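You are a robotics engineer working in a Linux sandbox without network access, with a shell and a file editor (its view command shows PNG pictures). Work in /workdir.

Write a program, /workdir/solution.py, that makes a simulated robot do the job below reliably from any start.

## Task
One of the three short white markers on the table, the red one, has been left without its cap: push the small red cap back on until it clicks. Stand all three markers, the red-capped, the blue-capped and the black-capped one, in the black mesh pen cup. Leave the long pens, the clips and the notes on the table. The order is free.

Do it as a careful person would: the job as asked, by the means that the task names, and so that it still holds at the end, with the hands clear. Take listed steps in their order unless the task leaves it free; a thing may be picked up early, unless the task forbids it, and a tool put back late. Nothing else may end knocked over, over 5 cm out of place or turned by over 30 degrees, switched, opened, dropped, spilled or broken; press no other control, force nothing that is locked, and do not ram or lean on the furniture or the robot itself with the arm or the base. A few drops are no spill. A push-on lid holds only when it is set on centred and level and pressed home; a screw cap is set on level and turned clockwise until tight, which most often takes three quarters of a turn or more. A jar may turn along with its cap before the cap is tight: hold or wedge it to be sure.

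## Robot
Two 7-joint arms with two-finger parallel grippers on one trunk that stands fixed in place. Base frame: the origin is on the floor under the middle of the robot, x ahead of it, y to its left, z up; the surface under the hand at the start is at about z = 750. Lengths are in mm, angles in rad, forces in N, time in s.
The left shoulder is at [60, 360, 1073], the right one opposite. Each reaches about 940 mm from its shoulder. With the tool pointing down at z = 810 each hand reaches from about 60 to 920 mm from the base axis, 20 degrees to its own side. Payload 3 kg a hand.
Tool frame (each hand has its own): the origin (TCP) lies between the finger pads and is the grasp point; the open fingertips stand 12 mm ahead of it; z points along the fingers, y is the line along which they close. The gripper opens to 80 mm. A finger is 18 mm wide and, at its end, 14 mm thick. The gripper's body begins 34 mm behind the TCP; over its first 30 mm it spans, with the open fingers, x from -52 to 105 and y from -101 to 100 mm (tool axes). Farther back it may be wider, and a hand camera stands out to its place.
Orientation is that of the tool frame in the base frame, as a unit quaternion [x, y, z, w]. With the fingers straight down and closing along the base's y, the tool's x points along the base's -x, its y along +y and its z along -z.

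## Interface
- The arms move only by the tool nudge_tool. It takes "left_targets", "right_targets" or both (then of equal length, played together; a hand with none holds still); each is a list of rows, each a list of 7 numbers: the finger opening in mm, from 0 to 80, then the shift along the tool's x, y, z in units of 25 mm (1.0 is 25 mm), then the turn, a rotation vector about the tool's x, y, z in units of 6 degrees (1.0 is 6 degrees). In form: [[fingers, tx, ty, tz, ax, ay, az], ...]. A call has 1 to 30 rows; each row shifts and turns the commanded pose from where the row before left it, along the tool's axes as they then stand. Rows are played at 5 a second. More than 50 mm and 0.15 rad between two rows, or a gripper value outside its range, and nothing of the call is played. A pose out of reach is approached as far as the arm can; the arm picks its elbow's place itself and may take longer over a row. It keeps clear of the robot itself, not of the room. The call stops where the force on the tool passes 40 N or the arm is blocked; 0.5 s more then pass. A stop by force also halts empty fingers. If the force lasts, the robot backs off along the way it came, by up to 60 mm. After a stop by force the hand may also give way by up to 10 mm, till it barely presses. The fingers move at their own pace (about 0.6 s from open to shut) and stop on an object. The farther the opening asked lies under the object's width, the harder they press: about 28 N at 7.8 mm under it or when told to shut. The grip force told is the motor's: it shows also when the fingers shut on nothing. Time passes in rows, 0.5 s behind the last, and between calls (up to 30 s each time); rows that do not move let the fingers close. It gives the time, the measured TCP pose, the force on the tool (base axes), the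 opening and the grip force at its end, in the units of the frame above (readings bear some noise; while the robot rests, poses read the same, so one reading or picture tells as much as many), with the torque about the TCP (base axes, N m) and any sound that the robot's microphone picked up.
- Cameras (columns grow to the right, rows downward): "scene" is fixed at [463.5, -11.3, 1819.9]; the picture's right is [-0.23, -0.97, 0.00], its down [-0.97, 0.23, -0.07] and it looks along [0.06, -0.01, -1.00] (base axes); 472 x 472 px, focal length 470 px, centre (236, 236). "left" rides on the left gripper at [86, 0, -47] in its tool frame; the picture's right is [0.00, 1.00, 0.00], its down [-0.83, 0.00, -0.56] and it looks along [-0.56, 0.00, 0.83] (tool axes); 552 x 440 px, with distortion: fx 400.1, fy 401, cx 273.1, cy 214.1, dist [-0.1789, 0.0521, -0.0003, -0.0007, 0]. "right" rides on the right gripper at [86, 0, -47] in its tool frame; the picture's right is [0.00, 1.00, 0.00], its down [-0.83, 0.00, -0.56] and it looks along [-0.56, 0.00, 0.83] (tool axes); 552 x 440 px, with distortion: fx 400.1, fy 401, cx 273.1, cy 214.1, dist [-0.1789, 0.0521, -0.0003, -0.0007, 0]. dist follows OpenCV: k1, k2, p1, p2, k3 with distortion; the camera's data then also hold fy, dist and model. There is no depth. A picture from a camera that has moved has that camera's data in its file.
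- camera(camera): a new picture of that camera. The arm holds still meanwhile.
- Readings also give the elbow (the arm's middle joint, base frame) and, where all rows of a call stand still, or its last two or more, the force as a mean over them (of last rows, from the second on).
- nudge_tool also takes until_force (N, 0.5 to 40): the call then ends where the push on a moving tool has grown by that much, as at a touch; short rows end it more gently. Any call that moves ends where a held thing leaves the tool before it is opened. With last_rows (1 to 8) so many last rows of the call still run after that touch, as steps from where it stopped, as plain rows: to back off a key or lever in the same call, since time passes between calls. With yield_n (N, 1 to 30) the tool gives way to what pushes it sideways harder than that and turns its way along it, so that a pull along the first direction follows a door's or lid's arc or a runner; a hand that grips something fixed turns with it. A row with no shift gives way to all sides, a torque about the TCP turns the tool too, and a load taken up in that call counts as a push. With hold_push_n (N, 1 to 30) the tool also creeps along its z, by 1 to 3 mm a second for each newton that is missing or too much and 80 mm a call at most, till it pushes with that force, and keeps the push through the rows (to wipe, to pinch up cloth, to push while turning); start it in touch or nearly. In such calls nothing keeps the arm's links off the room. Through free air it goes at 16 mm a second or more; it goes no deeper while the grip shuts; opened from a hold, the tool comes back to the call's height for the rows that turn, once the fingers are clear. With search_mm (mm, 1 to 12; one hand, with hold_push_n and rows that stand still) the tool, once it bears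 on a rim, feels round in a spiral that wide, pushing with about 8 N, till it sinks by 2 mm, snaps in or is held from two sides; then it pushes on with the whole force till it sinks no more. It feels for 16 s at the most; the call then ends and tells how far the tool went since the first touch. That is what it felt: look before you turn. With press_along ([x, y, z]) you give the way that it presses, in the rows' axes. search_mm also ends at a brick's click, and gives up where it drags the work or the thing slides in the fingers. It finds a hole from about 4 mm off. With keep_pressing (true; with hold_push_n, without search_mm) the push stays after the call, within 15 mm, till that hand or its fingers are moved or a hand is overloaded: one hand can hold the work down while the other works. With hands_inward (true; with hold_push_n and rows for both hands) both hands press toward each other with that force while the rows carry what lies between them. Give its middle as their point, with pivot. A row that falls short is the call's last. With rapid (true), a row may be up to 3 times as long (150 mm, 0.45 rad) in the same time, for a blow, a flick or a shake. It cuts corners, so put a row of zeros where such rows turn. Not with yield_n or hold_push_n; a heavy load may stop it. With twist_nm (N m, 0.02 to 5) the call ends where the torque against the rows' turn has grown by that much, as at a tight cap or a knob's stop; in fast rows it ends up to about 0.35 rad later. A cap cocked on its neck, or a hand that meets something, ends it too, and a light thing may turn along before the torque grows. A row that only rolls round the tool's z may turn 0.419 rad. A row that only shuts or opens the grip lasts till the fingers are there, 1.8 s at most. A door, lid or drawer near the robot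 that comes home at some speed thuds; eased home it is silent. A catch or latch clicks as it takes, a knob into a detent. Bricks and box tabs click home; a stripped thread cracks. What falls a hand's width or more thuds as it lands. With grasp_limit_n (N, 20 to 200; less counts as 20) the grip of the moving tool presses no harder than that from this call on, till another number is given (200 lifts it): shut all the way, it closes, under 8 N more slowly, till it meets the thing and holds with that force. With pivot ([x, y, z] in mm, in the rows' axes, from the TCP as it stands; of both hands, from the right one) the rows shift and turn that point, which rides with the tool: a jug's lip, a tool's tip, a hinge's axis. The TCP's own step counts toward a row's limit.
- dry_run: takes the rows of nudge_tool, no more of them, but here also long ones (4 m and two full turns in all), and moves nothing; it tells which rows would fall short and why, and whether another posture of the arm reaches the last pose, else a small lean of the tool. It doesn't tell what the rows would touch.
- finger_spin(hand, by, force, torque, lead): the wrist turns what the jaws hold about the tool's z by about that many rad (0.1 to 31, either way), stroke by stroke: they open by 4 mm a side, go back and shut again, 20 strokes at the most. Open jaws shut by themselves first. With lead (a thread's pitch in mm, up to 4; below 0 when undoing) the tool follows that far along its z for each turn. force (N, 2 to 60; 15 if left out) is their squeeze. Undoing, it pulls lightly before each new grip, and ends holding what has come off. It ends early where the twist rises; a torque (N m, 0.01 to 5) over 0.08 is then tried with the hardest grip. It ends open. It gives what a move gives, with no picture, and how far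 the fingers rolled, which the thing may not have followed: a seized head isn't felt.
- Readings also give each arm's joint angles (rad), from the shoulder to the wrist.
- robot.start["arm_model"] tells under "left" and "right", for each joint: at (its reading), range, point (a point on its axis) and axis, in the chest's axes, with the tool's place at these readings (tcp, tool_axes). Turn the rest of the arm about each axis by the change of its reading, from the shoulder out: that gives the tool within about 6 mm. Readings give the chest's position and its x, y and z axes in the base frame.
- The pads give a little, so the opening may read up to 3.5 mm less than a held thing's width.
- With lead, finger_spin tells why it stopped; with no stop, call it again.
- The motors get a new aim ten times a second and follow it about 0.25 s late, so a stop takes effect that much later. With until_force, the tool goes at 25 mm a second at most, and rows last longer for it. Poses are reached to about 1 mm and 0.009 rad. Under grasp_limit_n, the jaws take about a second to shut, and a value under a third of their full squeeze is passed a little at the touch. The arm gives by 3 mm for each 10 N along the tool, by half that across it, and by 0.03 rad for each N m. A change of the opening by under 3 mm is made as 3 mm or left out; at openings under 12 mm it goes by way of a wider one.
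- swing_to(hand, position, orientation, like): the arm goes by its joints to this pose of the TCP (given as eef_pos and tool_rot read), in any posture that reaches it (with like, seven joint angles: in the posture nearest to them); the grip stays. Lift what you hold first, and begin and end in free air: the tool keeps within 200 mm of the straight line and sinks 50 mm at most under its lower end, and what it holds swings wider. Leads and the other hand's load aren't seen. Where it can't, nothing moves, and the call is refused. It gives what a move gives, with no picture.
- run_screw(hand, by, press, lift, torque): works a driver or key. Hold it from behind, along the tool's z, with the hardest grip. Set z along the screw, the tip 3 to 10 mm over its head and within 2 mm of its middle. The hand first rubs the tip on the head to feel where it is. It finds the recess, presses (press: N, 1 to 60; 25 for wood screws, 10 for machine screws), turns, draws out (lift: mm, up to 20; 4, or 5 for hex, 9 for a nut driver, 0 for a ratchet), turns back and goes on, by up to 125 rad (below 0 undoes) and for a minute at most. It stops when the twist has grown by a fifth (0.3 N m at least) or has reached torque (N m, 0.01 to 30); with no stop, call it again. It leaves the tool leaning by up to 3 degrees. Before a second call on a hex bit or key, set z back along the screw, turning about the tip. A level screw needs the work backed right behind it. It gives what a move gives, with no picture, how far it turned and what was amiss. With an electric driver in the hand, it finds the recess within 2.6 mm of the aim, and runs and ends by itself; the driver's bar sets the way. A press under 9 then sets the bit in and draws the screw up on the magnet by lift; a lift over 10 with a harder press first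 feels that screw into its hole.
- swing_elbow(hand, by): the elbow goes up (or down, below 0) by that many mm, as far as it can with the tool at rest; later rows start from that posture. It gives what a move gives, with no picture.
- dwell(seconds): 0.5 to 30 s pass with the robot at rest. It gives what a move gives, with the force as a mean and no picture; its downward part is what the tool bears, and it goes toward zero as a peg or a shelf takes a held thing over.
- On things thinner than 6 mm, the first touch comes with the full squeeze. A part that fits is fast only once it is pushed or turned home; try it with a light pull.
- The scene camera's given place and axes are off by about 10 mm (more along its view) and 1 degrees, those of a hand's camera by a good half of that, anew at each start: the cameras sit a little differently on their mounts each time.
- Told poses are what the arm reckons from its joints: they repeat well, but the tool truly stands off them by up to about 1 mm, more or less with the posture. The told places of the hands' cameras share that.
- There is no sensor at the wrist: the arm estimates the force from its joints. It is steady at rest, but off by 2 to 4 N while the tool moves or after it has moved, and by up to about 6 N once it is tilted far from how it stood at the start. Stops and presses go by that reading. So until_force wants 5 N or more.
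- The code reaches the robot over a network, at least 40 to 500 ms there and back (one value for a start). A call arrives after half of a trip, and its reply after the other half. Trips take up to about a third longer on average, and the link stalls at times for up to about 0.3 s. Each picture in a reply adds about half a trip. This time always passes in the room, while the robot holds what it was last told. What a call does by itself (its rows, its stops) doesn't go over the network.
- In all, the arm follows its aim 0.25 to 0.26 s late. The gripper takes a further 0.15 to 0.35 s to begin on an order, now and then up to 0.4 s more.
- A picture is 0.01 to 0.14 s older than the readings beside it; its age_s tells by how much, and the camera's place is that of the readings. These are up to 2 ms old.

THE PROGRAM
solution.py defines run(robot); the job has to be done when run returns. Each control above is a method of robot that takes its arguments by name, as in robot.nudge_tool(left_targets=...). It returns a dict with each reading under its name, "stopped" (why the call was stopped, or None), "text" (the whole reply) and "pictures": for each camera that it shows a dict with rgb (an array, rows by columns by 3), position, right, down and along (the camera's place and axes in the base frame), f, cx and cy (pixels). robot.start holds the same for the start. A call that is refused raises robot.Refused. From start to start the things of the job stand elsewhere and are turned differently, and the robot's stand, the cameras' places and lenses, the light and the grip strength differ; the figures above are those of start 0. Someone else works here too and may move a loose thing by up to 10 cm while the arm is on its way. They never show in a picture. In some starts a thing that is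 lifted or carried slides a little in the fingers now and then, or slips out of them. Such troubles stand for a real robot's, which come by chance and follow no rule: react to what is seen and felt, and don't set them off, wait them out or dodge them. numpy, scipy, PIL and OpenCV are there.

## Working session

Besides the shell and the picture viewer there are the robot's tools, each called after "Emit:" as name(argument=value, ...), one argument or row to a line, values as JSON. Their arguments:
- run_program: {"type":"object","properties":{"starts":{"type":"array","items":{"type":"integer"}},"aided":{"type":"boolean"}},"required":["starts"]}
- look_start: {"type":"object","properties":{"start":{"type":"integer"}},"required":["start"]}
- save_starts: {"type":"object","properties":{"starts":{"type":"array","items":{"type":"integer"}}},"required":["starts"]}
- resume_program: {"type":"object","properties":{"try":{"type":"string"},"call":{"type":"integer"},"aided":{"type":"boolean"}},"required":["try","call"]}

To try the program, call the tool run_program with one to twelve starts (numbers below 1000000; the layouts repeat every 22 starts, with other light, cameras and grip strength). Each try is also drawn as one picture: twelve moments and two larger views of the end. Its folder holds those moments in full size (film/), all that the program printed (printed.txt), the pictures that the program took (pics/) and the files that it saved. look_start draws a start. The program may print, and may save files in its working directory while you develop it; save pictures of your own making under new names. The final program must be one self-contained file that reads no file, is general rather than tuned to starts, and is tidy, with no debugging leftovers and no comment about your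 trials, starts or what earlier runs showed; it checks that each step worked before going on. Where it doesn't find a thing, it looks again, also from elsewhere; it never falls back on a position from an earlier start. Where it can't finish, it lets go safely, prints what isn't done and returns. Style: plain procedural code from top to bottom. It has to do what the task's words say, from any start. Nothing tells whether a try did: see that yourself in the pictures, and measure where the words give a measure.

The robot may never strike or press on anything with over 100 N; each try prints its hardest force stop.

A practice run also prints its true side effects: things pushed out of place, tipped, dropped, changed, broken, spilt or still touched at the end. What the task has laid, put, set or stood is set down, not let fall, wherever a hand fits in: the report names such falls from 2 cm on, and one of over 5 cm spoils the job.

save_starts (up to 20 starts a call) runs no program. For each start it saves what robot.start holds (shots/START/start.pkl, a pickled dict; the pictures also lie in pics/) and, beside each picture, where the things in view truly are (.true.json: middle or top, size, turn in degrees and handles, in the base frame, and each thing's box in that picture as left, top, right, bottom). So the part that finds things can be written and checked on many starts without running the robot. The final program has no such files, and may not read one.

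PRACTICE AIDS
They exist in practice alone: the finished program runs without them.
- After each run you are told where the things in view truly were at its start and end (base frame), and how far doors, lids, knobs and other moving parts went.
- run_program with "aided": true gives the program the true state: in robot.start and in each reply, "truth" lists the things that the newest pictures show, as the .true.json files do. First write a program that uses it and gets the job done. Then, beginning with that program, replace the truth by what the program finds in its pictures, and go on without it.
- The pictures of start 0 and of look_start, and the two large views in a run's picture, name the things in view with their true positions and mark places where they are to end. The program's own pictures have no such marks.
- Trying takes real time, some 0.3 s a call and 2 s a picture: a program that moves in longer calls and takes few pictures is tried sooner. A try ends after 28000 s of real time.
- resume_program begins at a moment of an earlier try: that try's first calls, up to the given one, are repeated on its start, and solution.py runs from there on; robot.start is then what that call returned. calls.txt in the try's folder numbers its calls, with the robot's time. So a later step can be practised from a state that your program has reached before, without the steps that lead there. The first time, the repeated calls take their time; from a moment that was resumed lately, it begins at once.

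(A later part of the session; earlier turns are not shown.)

```bash
cd /workdir && sed -n 420,800p solution.py
```

```text
    """Compares the bar at this line with drawings of the markers and gives the one that fits best.

    The fit is the share of the bar's contrast that the drawing explains, less its worst flaw in plug, barrel or head.
    """
    along, across = np.arange(-80.0, 80.1, 1.0), np.arange(-14.0, 14.1, 1.0)
    inner = np.abs(across) <= 8.0
    starts = np.arange(-60, -15)
    rows = (along - starts[:, None] + 70).astype(int)
    blur = 0.8 * np.linalg.norm(place - camera['place']) / camera['f'][0] + 0.2
    fits = []
    for way in (direction, -direction):
        eye = (camera['place'] - place + 38.0 * way) @ np.c_[way, np.cross(UP, way), UP]
        strip, seen = sample(camera, grid(place, way, along, sideways(camera, place, way), across))
        strip = strip / np.median(strip[np.abs(along) <= 20.0][:, np.abs(across) <= 2.0], axis=(0, 1))
        ground = np.where((strip[:, :1].sum(-1) < strip[:, -1:].sum(-1))[..., None], strip[:, :1], strip[:, -1:])
        found, seen = tones(strip[:, inner]), seen[:, inner]
        plain = np.sum(seen[..., None] * (found - tones(ground)) ** 2, axis=(1, 2))
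        for colour, capped in KINDS:
            paint, light = marker_drawing(colour, capped, across, eye, blur)
            drawn = tones(paint[:, inner][rows] + light[:, inner][rows] * ground)
            misfit = seen * np.sum((found - drawn) ** 2, axis=-1)
            errors = misfit.sum(axis=(1, 2))
            k = int(np.clip(np.argmin(errors), 1, len(starts) - 2))
            curve = max(errors[k - 1] - 2 * errors[k] + errors[k + 1], 1e-6)
            start = starts[k] + np.clip(0.5 * (errors[k - 1] - errors[k + 1]) / curve, -1.0, 1.0)
            body = (along > start - 4.0) & (along < start + (CAPPED_LENGTH if capped else BARE_LENGTH) + 4.0)
            spots = np.arange(0.0, 90.0)
            parallax = np.where(spots < 80.0, 4.0, 5.0 * capped) * (eye[0] - spots) / np.hypot(eye[1], eye[2])
            spine = np.interp(start + spots - parallax, along, np.sqrt(np.median(misfit[k, :, 7:10], axis=1)))
            flaw = max(spine[1:4].min(), np.percentile(spine[8:70], 90), np.median(spine[77:]) / 1.5)
            fits.append({'colour': colour, 'capped': capped, 'rear': place + start * way, 'direction': way,
                         'error': errors[k], 'whole': bool(seen[body].all()),
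                         'fit': (plain.sum() - errors[k]) / max(plain[body].sum(), 1e-6) - flaw})
    return min(fits, key=lambda fit: fit['error'])


def find_markers(camera, middle, half, step):
    return [identify_marker(camera, *centre_line(camera, *bar)) for bar in white_bars(camera, middle, half, step)]


# ---------------------------------------------------------------- finding the red cap and the cup

CUP_HEIGHT, CUP_RADIUS, CUP_FOOT_RADIUS, CUP_FLOOR = 96.0, 45.0, 42.5, 4.0
COMPASS = np.array([level(degrees) for degrees in range(0, 360, 15)])


def redness(colours):
    return (colours[..., 0] - colours[..., 1:].max(-1)) / (colours[..., 0] + 20.0)


def without_specks(mask, size):
    return cv2.morphologyEx(mask.astype(np.uint8), cv2.MORPH_OPEN, np.ones((size, size), np.uint8))


def red_spots(camera, middle, half, step):
    """Places of small deep red things on the table, the clearest first."""
    colours, seen, points = top_view(camera, np.r_[middle[:2], TABLE + 8.0], half, step)
    red = (redness(colours) * seen).astype(np.float32)
    spot = cv2.GaussianBlur(red, (0, 0), 3.5 / step) - 0.6 * cv2.GaussianBlur(red, (0, 0), 16.0 / step)
    spots = []
    while spot.max() > 0.2 and len(spots) < 4:
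        peak = np.unravel_index(np.argmax(spot), spot.shape)
        spots.append(points[peak])
        spot[np.linalg.norm(points - points[peak], axis=-1) < 30.0] = 0.0
    return spots


def cap_outline(camera, spot):
    """How far the red patch at the spot reaches in each compass direction, or None if it is no cap."""
    step = 0.25
    colours, seen, points = top_view(camera, spot, 45.0, step)
    red = cv2.GaussianBlur(redness(colours), (0, 0), 1.0)
    distance = np.linalg.norm(points - spot, axis=-1)
    core = np.percentile(red[distance < 4.0], 60)
    for threshold in (0.55 * core, 0.8 * core):
        mask = without_specks(red > threshold, 7)
        labels = cv2.connectedComponents(mask)[1]
        patch = (labels == np.bincount(labels[distance < 4.0]).argmax()) & (mask > 0)
        whole = seen[cv2.dilate(patch.astype(np.uint8), np.ones((7, 7), np.uint8)) > 0].all()
        if core > 0.5 and whole and 80.0 < patch.sum() * step ** 2 < 650.0:
            return camera['place'], spot[2], np.max(points[patch] @ COMPASS.T, axis=0)
    return None


def cap_rings(middle, mouth):
    """Points on the cap's edges, for the cap's middle and the direction in which its mouth opens."""
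    rings = [np.c_[radius * COMPASS[:, :2], np.full(len(COMPASS), along)]
             for along, radius in ((CAP_LENGTH / 2, CAP_RADIUS), (-6.0, CAP_RADIUS), (-CAP_LENGTH / 2, 3.7))]
    axes = np.diag([1.0, mouth[2], mouth[2]]) if mouth[2] else np.c_[UP, np.cross(mouth, UP), mouth]
    return middle + np.vstack(rings) @ axes.T


def fit_cap(outlines, mouths):
    """The cap's pose that best explains its outlines, tried from each of the given directions of its mouth."""
    def pose(mouth, guess):
        height = CAP_LENGTH / 2 if mouth[2] else CAP_RADIUS
        return np.r_[guess[:2], TABLE + height], mouth if mouth[2] else level(heading(mouth) + guess[2])

    def misfit(guess, mouth):
        rings, errors = cap_rings(*pose(mouth, guess)), [0.002 * guess[2:3], 2.0 * guess[3:]]
        for eye, height, reach in outlines:
            shadow = eye + (rings - eye) * (height - eye[2]) / (rings[:, 2:] - eye[2])
            error = np.max(shadow @ COMPASS.T, axis=0) + guess[3] - reach
            offset = COMPASS @ (2.0 * COMPASS.T @ error / len(COMPASS))
            errors.append(error - 0.7 * offset)
        return np.concatenate(errors)

    first = np.r_[2.0 * COMPASS[:, :2].T @ outlines[0][2] / len(COMPASS), 0.0, 0.0]
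    fits = [(least_squares(misfit, first, args=(mouth,), diff_step=1e-5, x_scale=[1, 1, 5, 1]), mouth)
            for mouth in mouths]
    best, mouth = min(fits, key=lambda fit: fit[0].cost)
    middle, mouth = pose(mouth, best.x)
    return {'middle': middle, 'mouth': mouth, 'error': np.sqrt(np.mean(best.fun ** 2))}


def cup_contrast(camera, places, margin):
    """For each place: how much darker than its surroundings the outline of a cup standing there is."""
    toward = np.r_[camera['place'][:2], TABLE] - places[:, None]
    flare = (CUP_RADIUS - CUP_FOOT_RADIUS) / CUP_HEIGHT * (camera['place'][2] - TABLE)
    wall_shows = (np.sum(toward * COMPASS, axis=-1) > CUP_FOOT_RADIUS + flare)[..., None]
    radius = np.where(wall_shows, CUP_FOOT_RADIUS, CUP_RADIUS)
    middle = places[:, None] + np.where(wall_shows, 0.0, CUP_HEIGHT) * UP
    (inside, seen_inside), (outside, seen_outside) = (sample(camera, middle + (radius + away) * COMPASS)
                                                      for away in (-margin, margin))
    contrast = np.log((outside.mean(-1) + 5.0) / (inside.mean(-1) + 5.0))
    return np.mean(np.clip(contrast, -0.5, 0.5) * (seen_inside & seen_outside), axis=1)


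def find_cup(camera, middle, half):
    """The rough middle of the cup's foot and the contrast of its outline."""
    margin, offsets = 7.0, np.arange(-half, half + 1.0, 5.0)
    blur = 0.4 * margin * camera['f'][0] / np.linalg.norm(middle - camera['place'])
    places = grid(middle, level(0), offsets, level(90), offsets).reshape(-1, 3)
    contrast = cup_contrast(dict(camera, rgb=cv2.GaussianBlur(camera['rgb'], (0, 0), blur)), places, margin)
    return places[np.argmax(contrast)], contrast.max()


def centre_cup(camera, cup):
    """Refines the cup's place by fitting a circle to its rim, seen from above."""
    radii = np.arange(CUP_RADIUS - 11.0, CUP_RADIUS + 9.0, 0.25)
    rays = cup + CUP_HEIGHT * UP + COMPASS[:, None] * radii[:, None]
    shade = np.log(sample(camera, rays)[0].mean(-1) + 5.0)
    edges = radii[np.argmax(gaussian_filter1d(shade, 3.0, axis=1, order=1, mode='nearest'), axis=1)]
    circle = least_squares(lambda circle: COMPASS[:, :2] @ circle[:2] + circle[2] - edges, [0.0, 0.0, CUP_RADIUS],
                           loss='soft_l1', f_scale=0.3).x
    return cup + np.r_[circle[:2], 0.0]


def cup_is_at(camera, cup):
    """Whether the cup's dark bottom shows at this place, as against the table around it."""
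    rings = [sample(camera, cup + np.linspace(*radii, 6)[:, None, None] * COMPASS) for radii in ((15, 35), (100, 160))]
    bottom, table = (colours.mean(-1)[seen] for colours, seen in rings)
    return np.percentile(bottom, 30) < 0.65 * np.percentile(table, 75)


def colours_in_cup(camera, cup):
    """Which of white, blue and red show through the cup's opening."""
    step = 0.5
    colours, seen, points = top_view(camera, cup + CUP_HEIGHT * UP, CUP_RADIUS, step)
    colours = cv2.GaussianBlur(colours, (0, 0), 1.5)
    inside = seen & (np.linalg.norm((points - cup)[..., :2], axis=-1) < CUP_RADIUS - 3.0)
    masks = {'white': colours.min(-1) > 1.9 * np.median(colours.mean(-1)[inside]) + 10.0,
             'blue': redness(colours[..., ::-1]) > 0.35, 'red': redness(colours) > 0.4}
    areas = {name: step ** 2 * without_specks(mask & inside, 6).sum() for name, mask in masks.items()}
    return {name for name, area in areas.items() if area > 25.0}


# ---------------------------------------------------------------- measuring what the hands hold

def tip_and_mouth(camera, tip, way, across):
    """The red tip and the cap's near end, as offsets along way and across from where the tip should be."""
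    step = 0.25
    along, aside = np.arange(-22.0, 36.0, step), np.arange(-16.0, 16.0, step)
    colours, seen = sample(camera, grid(tip, way, along, across, aside))
    red = cv2.GaussianBlur(redness(colours) * seen, (0, 0), 1.0)
    places = np.stack(np.meshgrid(along, aside, indexing='ij'), -1)
    deepest = max(np.percentile(red, 99.8), 0.55)
    for share in (0.7, 0.8, 0.9):
        count, labels = cv2.connectedComponents((red > share * deepest).astype(np.uint8))
        patches = sorted((labels == label for label in range(1, count)), key=lambda patch: -red[patch].max())
        tips = [places[patch] for patch in patches
                if 3.0 < patch.sum() * step ** 2 < 30.0 and np.ptp(places[patch][:, 1]) < 5.0]
        if not tips:
            continue
        point = np.array([tips[0][:, 0].max(), tips[0][:, 1].mean()])
        for cap in (places[patch] for patch in patches):
            mouth = cap[:, 0].min()
            if mouth > point[0] and np.ptp(cap[:, 0]) > 2.5 and np.ptp(cap[:, 1]) > 6.0:
                rim = cap[cap[:, 0] < mouth + 1.8, 1]
                return point, np.array([mouth, (rim.min() + rim.max()) / 2])
        return point, None
    return None, None


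def barrel_end(camera, expected, way, across):
    """How far beyond the expected point the white barrel meets the cap, or None if that doesn't show."""
    along, surface = np.arange(-25.0, 25.0, 0.25), expected + 5.0 * np.cross(across, way)
    white = np.log(sample(camera, grid(surface, way, along, across, np.arange(-2.0, 2.1)))[0].min(-1) + 10.0).mean(1)
    drop = white[:-16] - white[16:]
    edge = np.argmin(gaussian_filter1d(white, 4.0, order=1))
    return along[edge] if drop.max() > 0.5 else None


# ---------------------------------------------------------------- searching

TABLE_MIDDLE = np.array([640.0, 0.0, TABLE])
LANES = [(-19.0, 0.0), (-11.0, 12.5), (-11.0, -12.5)]  # places for the fingers in the cup: outward, to the left
STANDING_LEAN, HOVER = 11.0, 130.0  # a marker is let go leaning enough to come to rest on the wall, out of the way
SEARCH_PLACES = [np.array([x, y, TABLE]) for y in (-300.0, -100.0, 100.0, 300.0) for x in (420.0, 560.0, 700.0, 840.0)]
# Where things are gripped: a marker's distances count from its rear end, the cap's from its mouth.
BARREL_GRIP, HANGING_LENGTH, STANDING_CAP_GRIP, LYING_CAP_GRIP = 29.0, 95.0, 21.0, 15.0


def other(hand):
    return HANDS[1 - HANDS.index(hand)]


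def view_place(state, first_hand, place, turn=0.0):
    """Aims a hand's camera at a place on the table. Gives the hand that did, or None if it is out of reach."""
    for hand in (first_hand, other(first_hand)):
        for pitch in (0.0, -15.0, -28.0):
            axes = downward(heading(place - shoulder(hand)) - turn * SIDE[hand], pitch)
            offset, sight = axes @ state['mount'][hand][0], axes @ state['mount'][hand][1][:, 2]
            tcp = place + sight * (TRAVEL_HEIGHT + offset[2] - place[2]) / sight[2] - offset
            if stretch(hand, tcp, axes) < ARM_REACH - 25.0:
                park(state, other(hand))
                travel(state, hand, (tcp, axes))
                return hand
    return None


def marker_near(camera, place, colour, half):
    """The marker of this colour around a place, with the point at which it is to be gripped."""
    markers = find_markers(camera, place, half, 1.0)
    markers = [marker for marker in markers if marker['colour'] == colour and marker['whole'] and marker['fit'] > 0.15]
    if not markers:
        return None
    marker = max(markers, key=lambda marker: marker['fit'])
    length = CAPPED_LENGTH if marker['capped'] else BARE_LENGTH
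    return dict(marker, grip=marker['rear'] + BARREL_GRIP * marker['direction'], ahead=length - BARREL_GRIP)


def search_marker(state, colour):
    """Looks closely at the likely places in the scene picture, then all over the table. Gives None if in vain."""
    seen = find_markers(state['scene'], TABLE_MIDDLE, 400.0, 2.0)
    seen = sorted((marker for marker in seen if marker['fit'] > 0.0),
                  key=lambda marker: (marker['colour'] != colour, -marker['fit']))
    for place in [marker['rear'] + 48.0 * marker['direction'] for marker in seen[:5]] + SEARCH_PLACES:
        hand = view_place(state, 'right', place)
        marker = hand and marker_near(look(state, hand), place, colour, 170.0)
        if marker:
            return marker
    return None


def outline_near(camera, place, half):
    outlines = [cap_outline(camera, spot) for spot in red_spots(camera, place, half, 1.0)]
    return next((outline for outline in outlines if outline), None)


def cap_from(outlines, mouths):
    """The cap that has these outlines, with the point at which it is to be gripped."""
    cap = fit_cap(outlines, mouths) if all(outlines) else None
    if cap is None or cap['error'] > 1.2:
        return None
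    direction, ahead = (-UP, STANDING_CAP_GRIP) if cap['mouth'][2] else (cap['mouth'], LYING_CAP_GRIP)
    return dict(cap, direction=direction, grip=cap['middle'] + (CAP_LENGTH / 2 - ahead) * direction, ahead=ahead)


def search_cap(state):
    """Finds the cap and, from two sides, whether it stands or lies and which way its mouth opens."""
    for place in red_spots(state['scene'], TABLE_MIDDLE, 400.0, 2.0) + SEARCH_PLACES:
        hand = view_place(state, 'left', place)
        first = hand and outline_near(look(state, hand), place, 170.0)
        rough = first and cap_from([first], [-UP, UP, *COMPASS[::6]])
        hand = rough and view_place(state, 'left', rough['middle'], turn=70.0)
        second = hand and outline_near(look(state, hand), rough['middle'], 40.0)
        cap = cap_from([first, second], [-UP, UP, *COMPASS[::4]])
        if cap:
            return cap
    raise RuntimeError('the red cap is nowhere to be seen')


def pose_in_cup(cup, lane, slant):
    """The left hand's pose when the marker that hangs in it at this slant stands in the cup, leaning to the robot."""
    outward = level(heading(cup - shoulder('left')))
    for lean in np.arange(slant + STANDING_LEAN, 34.0, 2.0):
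        height = CUP_FLOOR + HANGING_LENGTH * np.cos(np.radians(lean - slant))
        place = cup + np.c_[outward, np.cross(UP, outward), UP] @ [*lane, height]
        axes = downward(heading(-outward), lean)
        if stretch('left', place + HOVER * UP, axes) < ARM_REACH - 5.0:
            break
    return place, axes


def hover_over_cup(state, cup, lane=LANES[0], slant=0.0):
    """Centres the left hand over the cup near the given place. Gives its picture of it, or None if there is no cup."""
    for _ in range(4):
        place, axes = pose_in_cup(cup, lane, slant)
        if stretch('left', place, axes) > ARM_REACH:
            return None
        travel(state, 'left', (place + HOVER * UP, axes), TRAVEL_HEIGHT + 80.0)
        camera = look(state, 'left')
        found, contrast = find_cup(camera, cup, 130.0)
        if contrast < 0.12:
            return None
        if contrast > 0.3 and np.linalg.norm(found - cup) < 35.0:
            state['cup'] = centre_cup(camera, found)
            return camera
        cup = found
    return None


def search_cup(state):
    """Finds the cup and gives the colours that show in it."""
    for place in [find_cup(state['scene'], TABLE_MIDDLE, 400.0)[0]] + SEARCH_PLACES[:3:-1]:
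        camera = hover_over_cup(state, place)
        if camera:
            return colours_in_cup(camera, state['cup'])
    raise RuntimeError('the cup is nowhere to be seen')


def survey(state):
    """Takes a new look at the table and into the cup. Gives the markers that show in the cup."""
    for hand in HANDS:
        if hand not in state['mount']:
            calibrate(state, hand)
        park(state, hand)
    picture = take_picture(state, 'scene')
    state['scene'] = camera_from(picture, *told_camera(picture))
    colours = search_cup(state)
    # A black cap doesn't show against the cup: it is known by a white barrel with no other colour.
    return {'black'} if colours == {'white'} else colours - {'white'}


# ---------------------------------------------------------------- picking up and putting down

HAND_BOXES = (((-52, 35), (-101, 101), (-64, -34)), ((-65, 35), (-101, 101), (-100, -64)),  # body
              ((35, 105), (-35, 35), (-70, -34)),  # camera
              ((-9, 9), (-35, 35), (-34, 12)),  # fingers
              ((-50, 50), (-50, 50), (-260, -100)))  # wrist
HAND_POINTS = np.vstack([np.stack(np.meshgrid(*(np.linspace(*span, 12) for span in box)), -1).reshape(-1, 3)
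                         for box in HAND_BOXES])
WORKING_PITCH = 18.0


def cup_clearance(cup, place, axes):
    points = place + HAND_POINTS @ axes.T
    low = points[points[:, 2] < TABLE + CUP_HEIGHT + 20.0]
    return np.linalg.norm((low - cup)[:, :2], axis=1).min(initial=np.inf) - CUP_RADIUS


def carry(state, hand, goal):
    """Takes the held thing to the goal. The cap, which bounces far, goes slowly and low if the cup allows it."""
    start, hold = state['pose'][hand], state['held'][hand]
    beneath = (np.r_[goal[0][:2], start[0][2]], downward(lean_and_yaw(hand, *goal)[1]))
    clearance = min(cup_clearance(state['cup'], *pose) for pose in path_to(hand, start, beneath, 20.0))
    if hold['ahead'] < CAP_LENGTH and clearance > 8.0:
        move(state, hand, beneath, goal, step=20.0)
    else:
        travel(state, hand, goal, TRAVEL_HEIGHT + max(0.0, hold['ahead'] - 15.0) * hold['direction'][2] ** 4)
    check_holds(state)


def plan_grasp(state, thing, hands, pitches=(WORKING_PITCH,), ends=(180.0,)):
    """The best grasp that is within reach and clear of the cup. By default the thing points to the camera's side."""
    standing, grasps = bool(thing['direction'][2]), []
    for hand in hands:
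        easy = easy_yaw(hand, thing['grip'])
        if standing:
            choices = [(easy + turn, 0.0, 0.0) for turn in range(-150, 151, 15)]
        else:
            choices = [(heading(thing['direction']) + end + skew, pitch, abs(skew))
                       for end in ends for pitch in pitches for skew in range(-60, 61, 5)]
        for yaw, pitch, skew in choices:
            axes, twist = downward(yaw, pitch), abs(wrapped(yaw - easy))
            place = thing['grip'] - (0.0 if standing else 9.0) * axes[:, 2]
            reach, clearance = stretch(hand, place, axes), cup_clearance(state['cup'], place, axes)
            blocked = any(np.linalg.norm(place - old['place']) < 25.0 and np.trace(axes.T @ old['axes']) > 2.85
                          for old in state['blocked'])
            if twist < WRIST_RANGE and reach < ARM_REACH and clearance > 8.0 and not blocked:
```

```bash
cd /workdir && sed -n 800,1140p solution.py
```

```text
            if twist < WRIST_RANGE and reach < ARM_REACH and clearance > 8.0 and not blocked:
                cost = (skew + 0.3 * abs(pitch) + 0.02 * twist
                        + 0.5 * max(0.0, reach - ARM_REACH + 25.0) + 2.0 * max(0.0, 25.0 - clearance))
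                opening = 16.0 + (10.0 + 18.0 * np.sin(np.radians(skew))) / np.cos(np.radians(skew))
                grasps.append({'cost': cost, 'hand': hand, 'place': place, 'axes': axes, 'pitch': pitch,
                               'opening': opening})
    return min(grasps, key=lambda grasp: grasp['cost'], default=None)


def approach(state, grasp, height=TRAVEL_HEIGHT):
    """Brings the hand over a grasp. If it doesn't get there, that grasp is not tried again."""
    try:
        travel(state, grasp['hand'], (np.r_[grasp['place'][:2], height], grasp['axes']))
    except RuntimeError:
        state['blocked'].append(grasp)
        raise


def close_on(state, thing, grasp):
    """Comes down on a thing, grips it, notes how it lies in the hand and lifts it."""
    hand, standing = grasp['hand'], bool(thing['direction'][2])
    state['opening'][hand] = grasp['opening']
    move(state, hand, (np.r_[grasp['place'][:2], state['pose'][hand][0][2]], grasp['axes']))
    touched = feel(state, hand, grasp['place'] + (0.0 if standing else 5.0) * UP - state['pose'][hand][0])
    if not (standing or touched):
        require(touch_down(state, hand, 14.0), 'the fingers found no table')
    if state['pose'][hand][0][2] > grasp['place'][2] + 5.0:
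        state['blocked'].append(grasp)
        raise RuntimeError('the hand met something on the way down')
    set_fingers(state, hand, 0.0)
    require(grips(state, hand), 'the grasp missed')
    place, axes = state['pose'][hand]
    across = axes[:, 1]
    direction = unit(thing['direction'] - (thing['direction'] @ across) * across)
    grip = (axes.T @ (thing['grip'] - place)) * [1.0, 0.0, 1.0]
    # The pitch is that for setting the thing down again; a standing cap then comes to lie.
    state['held'][hand] = {'grip': grip, 'direction': axes.T @ direction, 'ahead': thing['ahead'],
                           'pitch': 35.0 if standing else grasp['pitch']}
    shift(state, hand, 32.0 * UP, step=10.0)
    check_holds(state)


def pick_up_marker(state, marker):
    grasp = plan_grasp(state, marker, ['right'])
    park(state, 'left')
    approach(state, grasp)
    marker = marker_near(look(state, 'right'), marker['grip'] + 20.0 * marker['direction'], marker['colour'], 120.0)
    grasp = marker and plan_grasp(state, marker, ['right'])
    require(grasp, 'the marker is no longer where it was')
    close_on(state, marker, grasp)


def pick_up_cap(state, cap):
    state['opening']['left'] = 34.0
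    grasp = plan_grasp(state, cap, ['left'])
    for height, tolerance in ((TRAVEL_HEIGHT, 15.0), (TABLE + 60.0, 6.0)):
        approach(state, grasp, height)
        camera = look(state, 'left', beyond_fingers=False)
        seen = cap_from([outline_near(camera, cap['middle'], 40.0)], [cap['mouth']])
        require(seen and np.linalg.norm(seen['middle'] - cap['middle']) < tolerance,
                'the cap is no longer where it was')
        cap, grasp = seen, plan_grasp(state, seen, ['left'])
        require(grasp, 'the cap is out of reach')
    close_on(state, cap, grasp)


def clear_spot(state, hand):
    """A bare patch of the table on this hand's side."""
    wanted = np.array([490.0, 160.0 * SIDE[hand], TABLE])
    colours, _, points = top_view(state['scene'], wanted, 240.0, 4.0)
    shade = cv2.GaussianBlur(np.log(colours + 10.0), (0, 0), 1.0)
    edges = cv2.morphologyEx(shade, cv2.MORPH_GRADIENT, np.ones((5, 5), np.uint8)).max(-1)
    clutter = cv2.blur(np.maximum(edges - 0.25, 0.0), (41, 41))
    near_cup = np.maximum(210.0 - np.linalg.norm(points - state['cup'], axis=-1), 0.0)
    cost = 3000.0 * clutter + 10.0 * near_cup + np.linalg.norm(points - wanted, axis=-1)
    cost[(np.abs(points - wanted) > 120.0).any(-1)] = np.inf
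    return points[np.unravel_index(np.argmin(cost), cost.shape)]


def put_down(state, hand):
    """Sets what the hand holds down on a bare patch of the table."""
    hold, spot = state['held'][hand], clear_spot(state, hand)
    axes = downward(heading(spot - shoulder(hand)) + 110.0 * SIDE[hand] * (hold['pitch'] > 45.0), hold['pitch'])
    end = axes @ (hold['grip'] + hold['ahead'] * hold['direction'])
    place = spot - np.r_[end[:2] / 3.0, 0.0] + (max(FINGERTIP, -end[2]) + 16.0) * UP
    carry(state, hand, (place, axes))
    touch_down(state, hand, 26.0)
    del state['held'][hand]
    set_fingers(state, hand, 26.0)
    park(state, hand)


def relocate(state, thing):
    """Takes a thing that lies awkwardly in any way that works, and lays it on a bare patch."""
    for along in (0.0, 20.0, -17.0, 42.0, 56.0) if thing['ahead'] > CAP_LENGTH else (0.0,):
        part = dict(thing, grip=thing['grip'] + along * thing['direction'], ahead=thing['ahead'] - along)
        grasp = plan_grasp(state, part, HANDS, pitches=(-20.0, 0.0, 15.0, 30.0), ends=(0.0, 180.0))
        if grasp:
            break
    require(grasp, 'no hand can get at it')
    park(state, other(grasp['hand']))
    approach(state, grasp)
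    close_on(state, part, grasp)
    put_down(state, grasp['hand'])


# ---------------------------------------------------------------- work between the two hands

MEETING_PLACE, CLOSEST_GRIPS = np.array([470.0, 70.0, 0.0]), 60.0
# How the marker points (heading, rise), how the right hand is rolled about it and the left one against the right.
END_ON = {'heading': 105.0, 'rise': 35.0, 'roll': 0.0, 'twist': 90.0}
CROSSWISE = {'heading': -25.0, 'rise': 33.0, 'roll': 24.0, 'twist': 70.0}
ASIDE = np.array([0.0, 1.0, 0.0])


def carrying(hold, point, way, across):
    """The pose that has the held thing's grip at a point and its end pointing this way, the fingers closing across."""
    fingers = np.array([0.0, 1.0, 0.0])
    axes = (np.c_[way, across, np.cross(way, across)]
            @ np.c_[hold['direction'], fingers, np.cross(hold['direction'], fingers)].T)
    return point - axes @ hold['grip'], axes


def held_end(state, hand):
    """Where the held thing's end should be, and the way it points."""
    (place, axes), hold = state['pose'][hand], state['held'][hand]
    return place + axes @ (hold['grip'] + hold['ahead'] * hold['direction']), axes @ hold['direction']


def meeting_poses(state, stance, left_hold):
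    """The marker's direction and both hands' poses at their closest: as low as the table allows, clear of the cup."""
    side = level(stance['heading'] - 90.0)
    way = turned(side, stance['rise']) @ level(stance['heading'])
    across = turned(way, stance['roll']) @ side
    poses = [carrying(left_hold, np.zeros(3), -way, turned(way, stance['twist']) @ across),
             carrying(state['held']['right'], -CLOSEST_GRIPS * way, way, across)]
    lowest = min((place + HAND_POINTS @ axes.T)[:, 2].min() for place, axes in poses)
    from_cup = level(heading(MEETING_PLACE - state['cup']))
    for away in np.arange(0.0, 130.0, 10.0):
        point = MEETING_PLACE + away * from_cup + (TABLE + 15.0 - lowest) * UP
        if min(cup_clearance(state['cup'], point + place + back * way, axes)
               for (place, axes), back in zip(poses, (45.0, 0.0))) > 25.0:
            break
    return way, *((point + place, axes) for place, axes in poses)


def wait_aside(state, stance, y):
    carry(state, 'right', (np.array([470.0, y, TRAVEL_HEIGHT]), downward(stance['heading'] + 180.0, WORKING_PITCH)))


def meet(state, stance, left_hold, distance):
    """Holds the marker out and brings the left hand in line with it, its grip this far from the marker's end."""
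    way, left, right = meeting_poses(state, stance, left_hold)
    ready = (left[0] + (state['held']['right']['ahead'] + distance - CLOSEST_GRIPS + 15.0) * way, left[1])
    if 'left' in state['held']:
        carry(state, 'left', ready)
    else:
        park(state, 'left')
    if not is_at(state, 'right', right):
        wait_aside(state, stance, -200.0)
        place, axes = right
        move(state, 'right', (state['pose']['right'][0], axes), (place - 110.0 * ASIDE + 35.0 * UP, axes), right)
    travel(state, 'left', ready)
    require(not feel(state, 'left', -15.0 * way), 'the hands touched too early')


def line_up_cap(state, gap):
    """Brings the cap's mouth right before the tip. Each camera tells the offset along its own fingers' line."""
    for _ in range(6):
        camera = look(state, 'right', beyond_fingers=False)
        (tip, way), across = held_end(state, 'right'), state['pose']['right'][1][:, 1]
        seen_tip, mouth = tip_and_mouth(camera, tip, way, across)
        require(seen_tip is not None, 'the tip is not in sight')
        if mouth is None:
            feel(state, 'left', -4.0 * way, 2.0)
            continue
        errors = np.r_[seen_tip - mouth + [gap, 0.0], 0.0]
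        camera = look(state, 'left', beyond_fingers=False)
        place, fingers = state['pose']['left'][0], state['pose']['left'][1][:, 1]
        seen_tip = tip_and_mouth(camera, tip, way, fingers)[0]
        if seen_tip is not None:
            require(abs(seen_tip[1]) < 7.0, 'the marker has turned in the fingers')
            errors[2] = (tip + seen_tip[0] * way - place) @ fingers + seen_tip[1]
        if seen_tip is not None and np.abs(errors[1:]).max() < 0.8:
            return gap - errors[0]
        shift(state, 'left', np.linalg.solve([way, across, fingers], errors), step=3.0)
        check_holds(state)
    raise RuntimeError('the cap could not be lined up')


def push_cap_on(state, stance):
    """Slips the cap over the tip and, if it went on freely, presses it home until the click is heard."""
    meet(state, stance, state['held']['left'], state['held']['left']['ahead'] + 10.0)
    for _ in range(3):
        gap = line_up_cap(state, 9.0)
        start, way = state['pose']['left'], held_end(state, 'right')[1]
        state['heard'] = ''
        feel(state, 'left', -(gap + 13.0) * way, 2.0)
        entered = (start[0] - state['pose']['left'][0]) @ way > gap + 9.0
        for _ in range(12 * entered):
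            if 'snap' in state['heard'] or state['reading']['left_contact_force'] @ way > HARDEST_PUSH:
                break
            shift(state, 'left', -2.0 * way, step=1.0)
            check_holds(state)
        if 'snap' in state['heard']:
            del state['held']['left']
            state['held']['right']['ahead'] += CAPPED_LENGTH - BARE_LENGTH
            set_fingers(state, 'left', 44.0)
            shift(state, 'left', -55.0 * state['pose']['left'][1][:, 2], step=15.0)
            return
        move(state, 'left', start, step=5.0)
    raise RuntimeError('the cap did not click')


def hand_over(state):
    """Passes the capped marker to the left hand, which takes it by the cap from above."""
    lean = np.degrees(np.arccos(-pose_in_cup(state['cup'], LANES[1], 0.0)[1][2, 2]))
    slant = min(lean - STANDING_LEAN, 16.0)
    hold = {'grip': np.zeros(3), 'direction': turned([0, 1, 0], -slant)[:, 2], 'ahead': HANGING_LENGTH,
            'pitch': 60.0, 'slant': slant}
    state['opening']['left'] = 44.0
    meet(state, END_ON, hold, 24.0)
    camera = look(state, 'right')
    (top, way), across = held_end(state, 'right'), state['pose']['right'][1][:, 1]
    slide = barrel_end(camera, top - CAP_LENGTH * way, way, across)
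    require(slide is not None and -7.0 < slide < 10.0, 'the marker has slid in the fingers')
    place = top + (slide - CAPPED_LENGTH + HANGING_LENGTH) * way
    require(not feel(state, 'left', place - state['pose']['left'][0]), 'the hands touched too early')
    set_fingers(state, 'left', 0.0)
    require(grips(state, 'left'), 'the left hand missed the marker')
    state['held'] = {'left': hold}
    set_fingers(state, 'right', 30.0)
    place, axes = state['pose']['right']
    move(state, 'right', (place - 50.0 * axes[:, 2], axes), (place - 170.0 * ASIDE + 80.0 * UP, axes), step=25.0)
    park(state, 'right')
    check_holds(state)


def stand_in_cup(state):
    """Lowers the marker into the cup beside those already there, until it stands on the bottom, and lets go."""
    slant = state['held']['left']['slant']
    for attempt, tolerance in enumerate((7.0, 7.0, 7.0, 18.0, 18.0, 18.0)):
        lane = LANES[(len(state['done']) + attempt) % len(LANES)]
        require(hover_over_cup(state, state['cup'], lane, slant), 'the cup is no longer where it was')
        check_holds(state)
        place, axes = pose_in_cup(state['cup'], lane, slant)
        move(state, 'left', (place + (HOVER - 10.0) * UP, axes))
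        touched = feel(state, 'left', place + 9.0 * UP - state['pose']['left'][0]) or touch_down(state, 'left', 21.0)
        inside = cup_is_at(look(state, 'left'), state['cup'])
        if touched and inside and state['pose']['left'][0][2] - place[2] < tolerance:
            del state['held']['left']
            set_fingers(state, 'left', 14.5)
            shift(state, 'left', 45.0 * UP, step=10.0)
            return
        move(state, 'left', (place + HOVER * UP, axes), step=15.0)
    raise RuntimeError('the marker did not reach the bottom of the cup')


# ---------------------------------------------------------------- the job

def bring_to_cup(state, colour):
    """One attempt at a marker. If it or its cap can't be taken as it lies, the attempt only lays that aside."""
    marker = search_marker(state, colour)
    if not marker:
        # One that was stood in the cup and is not on the table is hidden among the others.
        require(colour in state['stood'], f'the {colour} marker is nowhere to be seen')
        state['done'].add(colour)
        return
    if not plan_grasp(state, marker, ['right']):
        relocate(state, marker)
        return
    cap = None if marker['capped'] else search_cap(state)
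    if cap and (cap['mouth'][2] > 0.0 or not plan_grasp(state, cap, ['left'])):
        relocate(state, cap)
        return
    pick_up_marker(state, marker)
    if cap:
        stance = END_ON if cap['mouth'][2] else CROSSWISE
        wait_aside(state, stance, min(-330.0, cap['middle'][1] - 280.0))
        pick_up_cap(state, cap)
        push_cap_on(state, stance)
    hand_over(state)
    stand_in_cup(state)
    state['stood'].add(colour)


def clear_hands(state):
    """Draws the hands apart, sets down whatever they still hold and parks them."""
    for hand in HANDS:
        set_fingers(state, hand, state['opening'][hand])
        if not (hand in state['held'] and grips(state, hand)):
            state['held'].pop(hand, None)
            set_fingers(state, hand, max(state['opening'][hand], 26.0))
    apart = state['pose']['left'][0] - state['pose']['right'][0]
    if np.linalg.norm(apart) < 260.0:
        shift(state, 'left', 50.0 * unit(apart) + 10.0 * UP, step=20.0)
        shift(state, 'right', 80.0 * UP - 220.0 * ASIDE, step=20.0)
    for hand in sorted(HANDS, key=lambda hand: hand in state['held']):
        if hand in state['held']:
            put_down(state, hand)
        park(state, hand)


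def recover(state):
    for _ in range(4):
        try:
            clear_hands(state)
            return
        except Exception as problem:
            print('While clearing the hands:', problem)


def run(robot):
    start = robot.start
    state = {'robot': robot, 'reading': start, 'heard': '', 'mount': {}, 'posture': {},
             'held': {}, 'blocked': [], 'stood': set(), 'done': set(),
             'pose': {hand: told_pose(start, hand) for hand in HANDS},
             'opening': {hand: 80.0 for hand in HANDS},
             'told mount': {hand: told_mount(start, hand) for hand in HANDS}}
    attempts = {'black': 0, 'blue': 0, 'red': 0}
    for _ in range(3 * ATTEMPTS + 1):
        try:
            state['done'] |= {colour for colour in survey(state) if attempts[colour]}
            waiting = [colour for colour in attempts if colour not in state['done'] and attempts[colour] < ATTEMPTS]
            if not waiting:
                break
            attempts[waiting[0]] += 1
            bring_to_cup(state, waiting[0])
        except Exception as problem:
            print('Starting over:', problem)
            recover(state)
    recover(state)
    missing = [colour for colour in attempts if colour not in state['done']]
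    if missing:
        print('Not done: these markers are not capped and in the cup:', ', '.join(missing))
    else:
        print('The red marker is capped, and all three markers stand in the cup.')
```

```bash
cd /workdir && awk 'length>120{print FILENAME": "FNR}' solution.py; python3 -m pyflakes solution.py 2>&1 | head; python3 - <<'E'
import ast,re,collections
src=open('solution.py').read()
t=ast.parse(src)
names=[]
for n in t.body:
    if isinstance(n,ast.FunctionDef): names.append(n.name)
    elif isinstance(n,ast.Assign):
        for x in ast.walk(n.targets[0]):
            if isinstance(x,ast.Name): names.append(x.id)
for n in names:
    if len(re.findall(r'\b'+n+r'\b',src))<2: print('unused',n)
print([w for w in ('truth','open(','DEBUG','pickle','start 0','trial') if w in src])
E
cp solution.py tmp/final_v3.py
```

```text
python3.13: No module named pyflakes
unused run
[]
```

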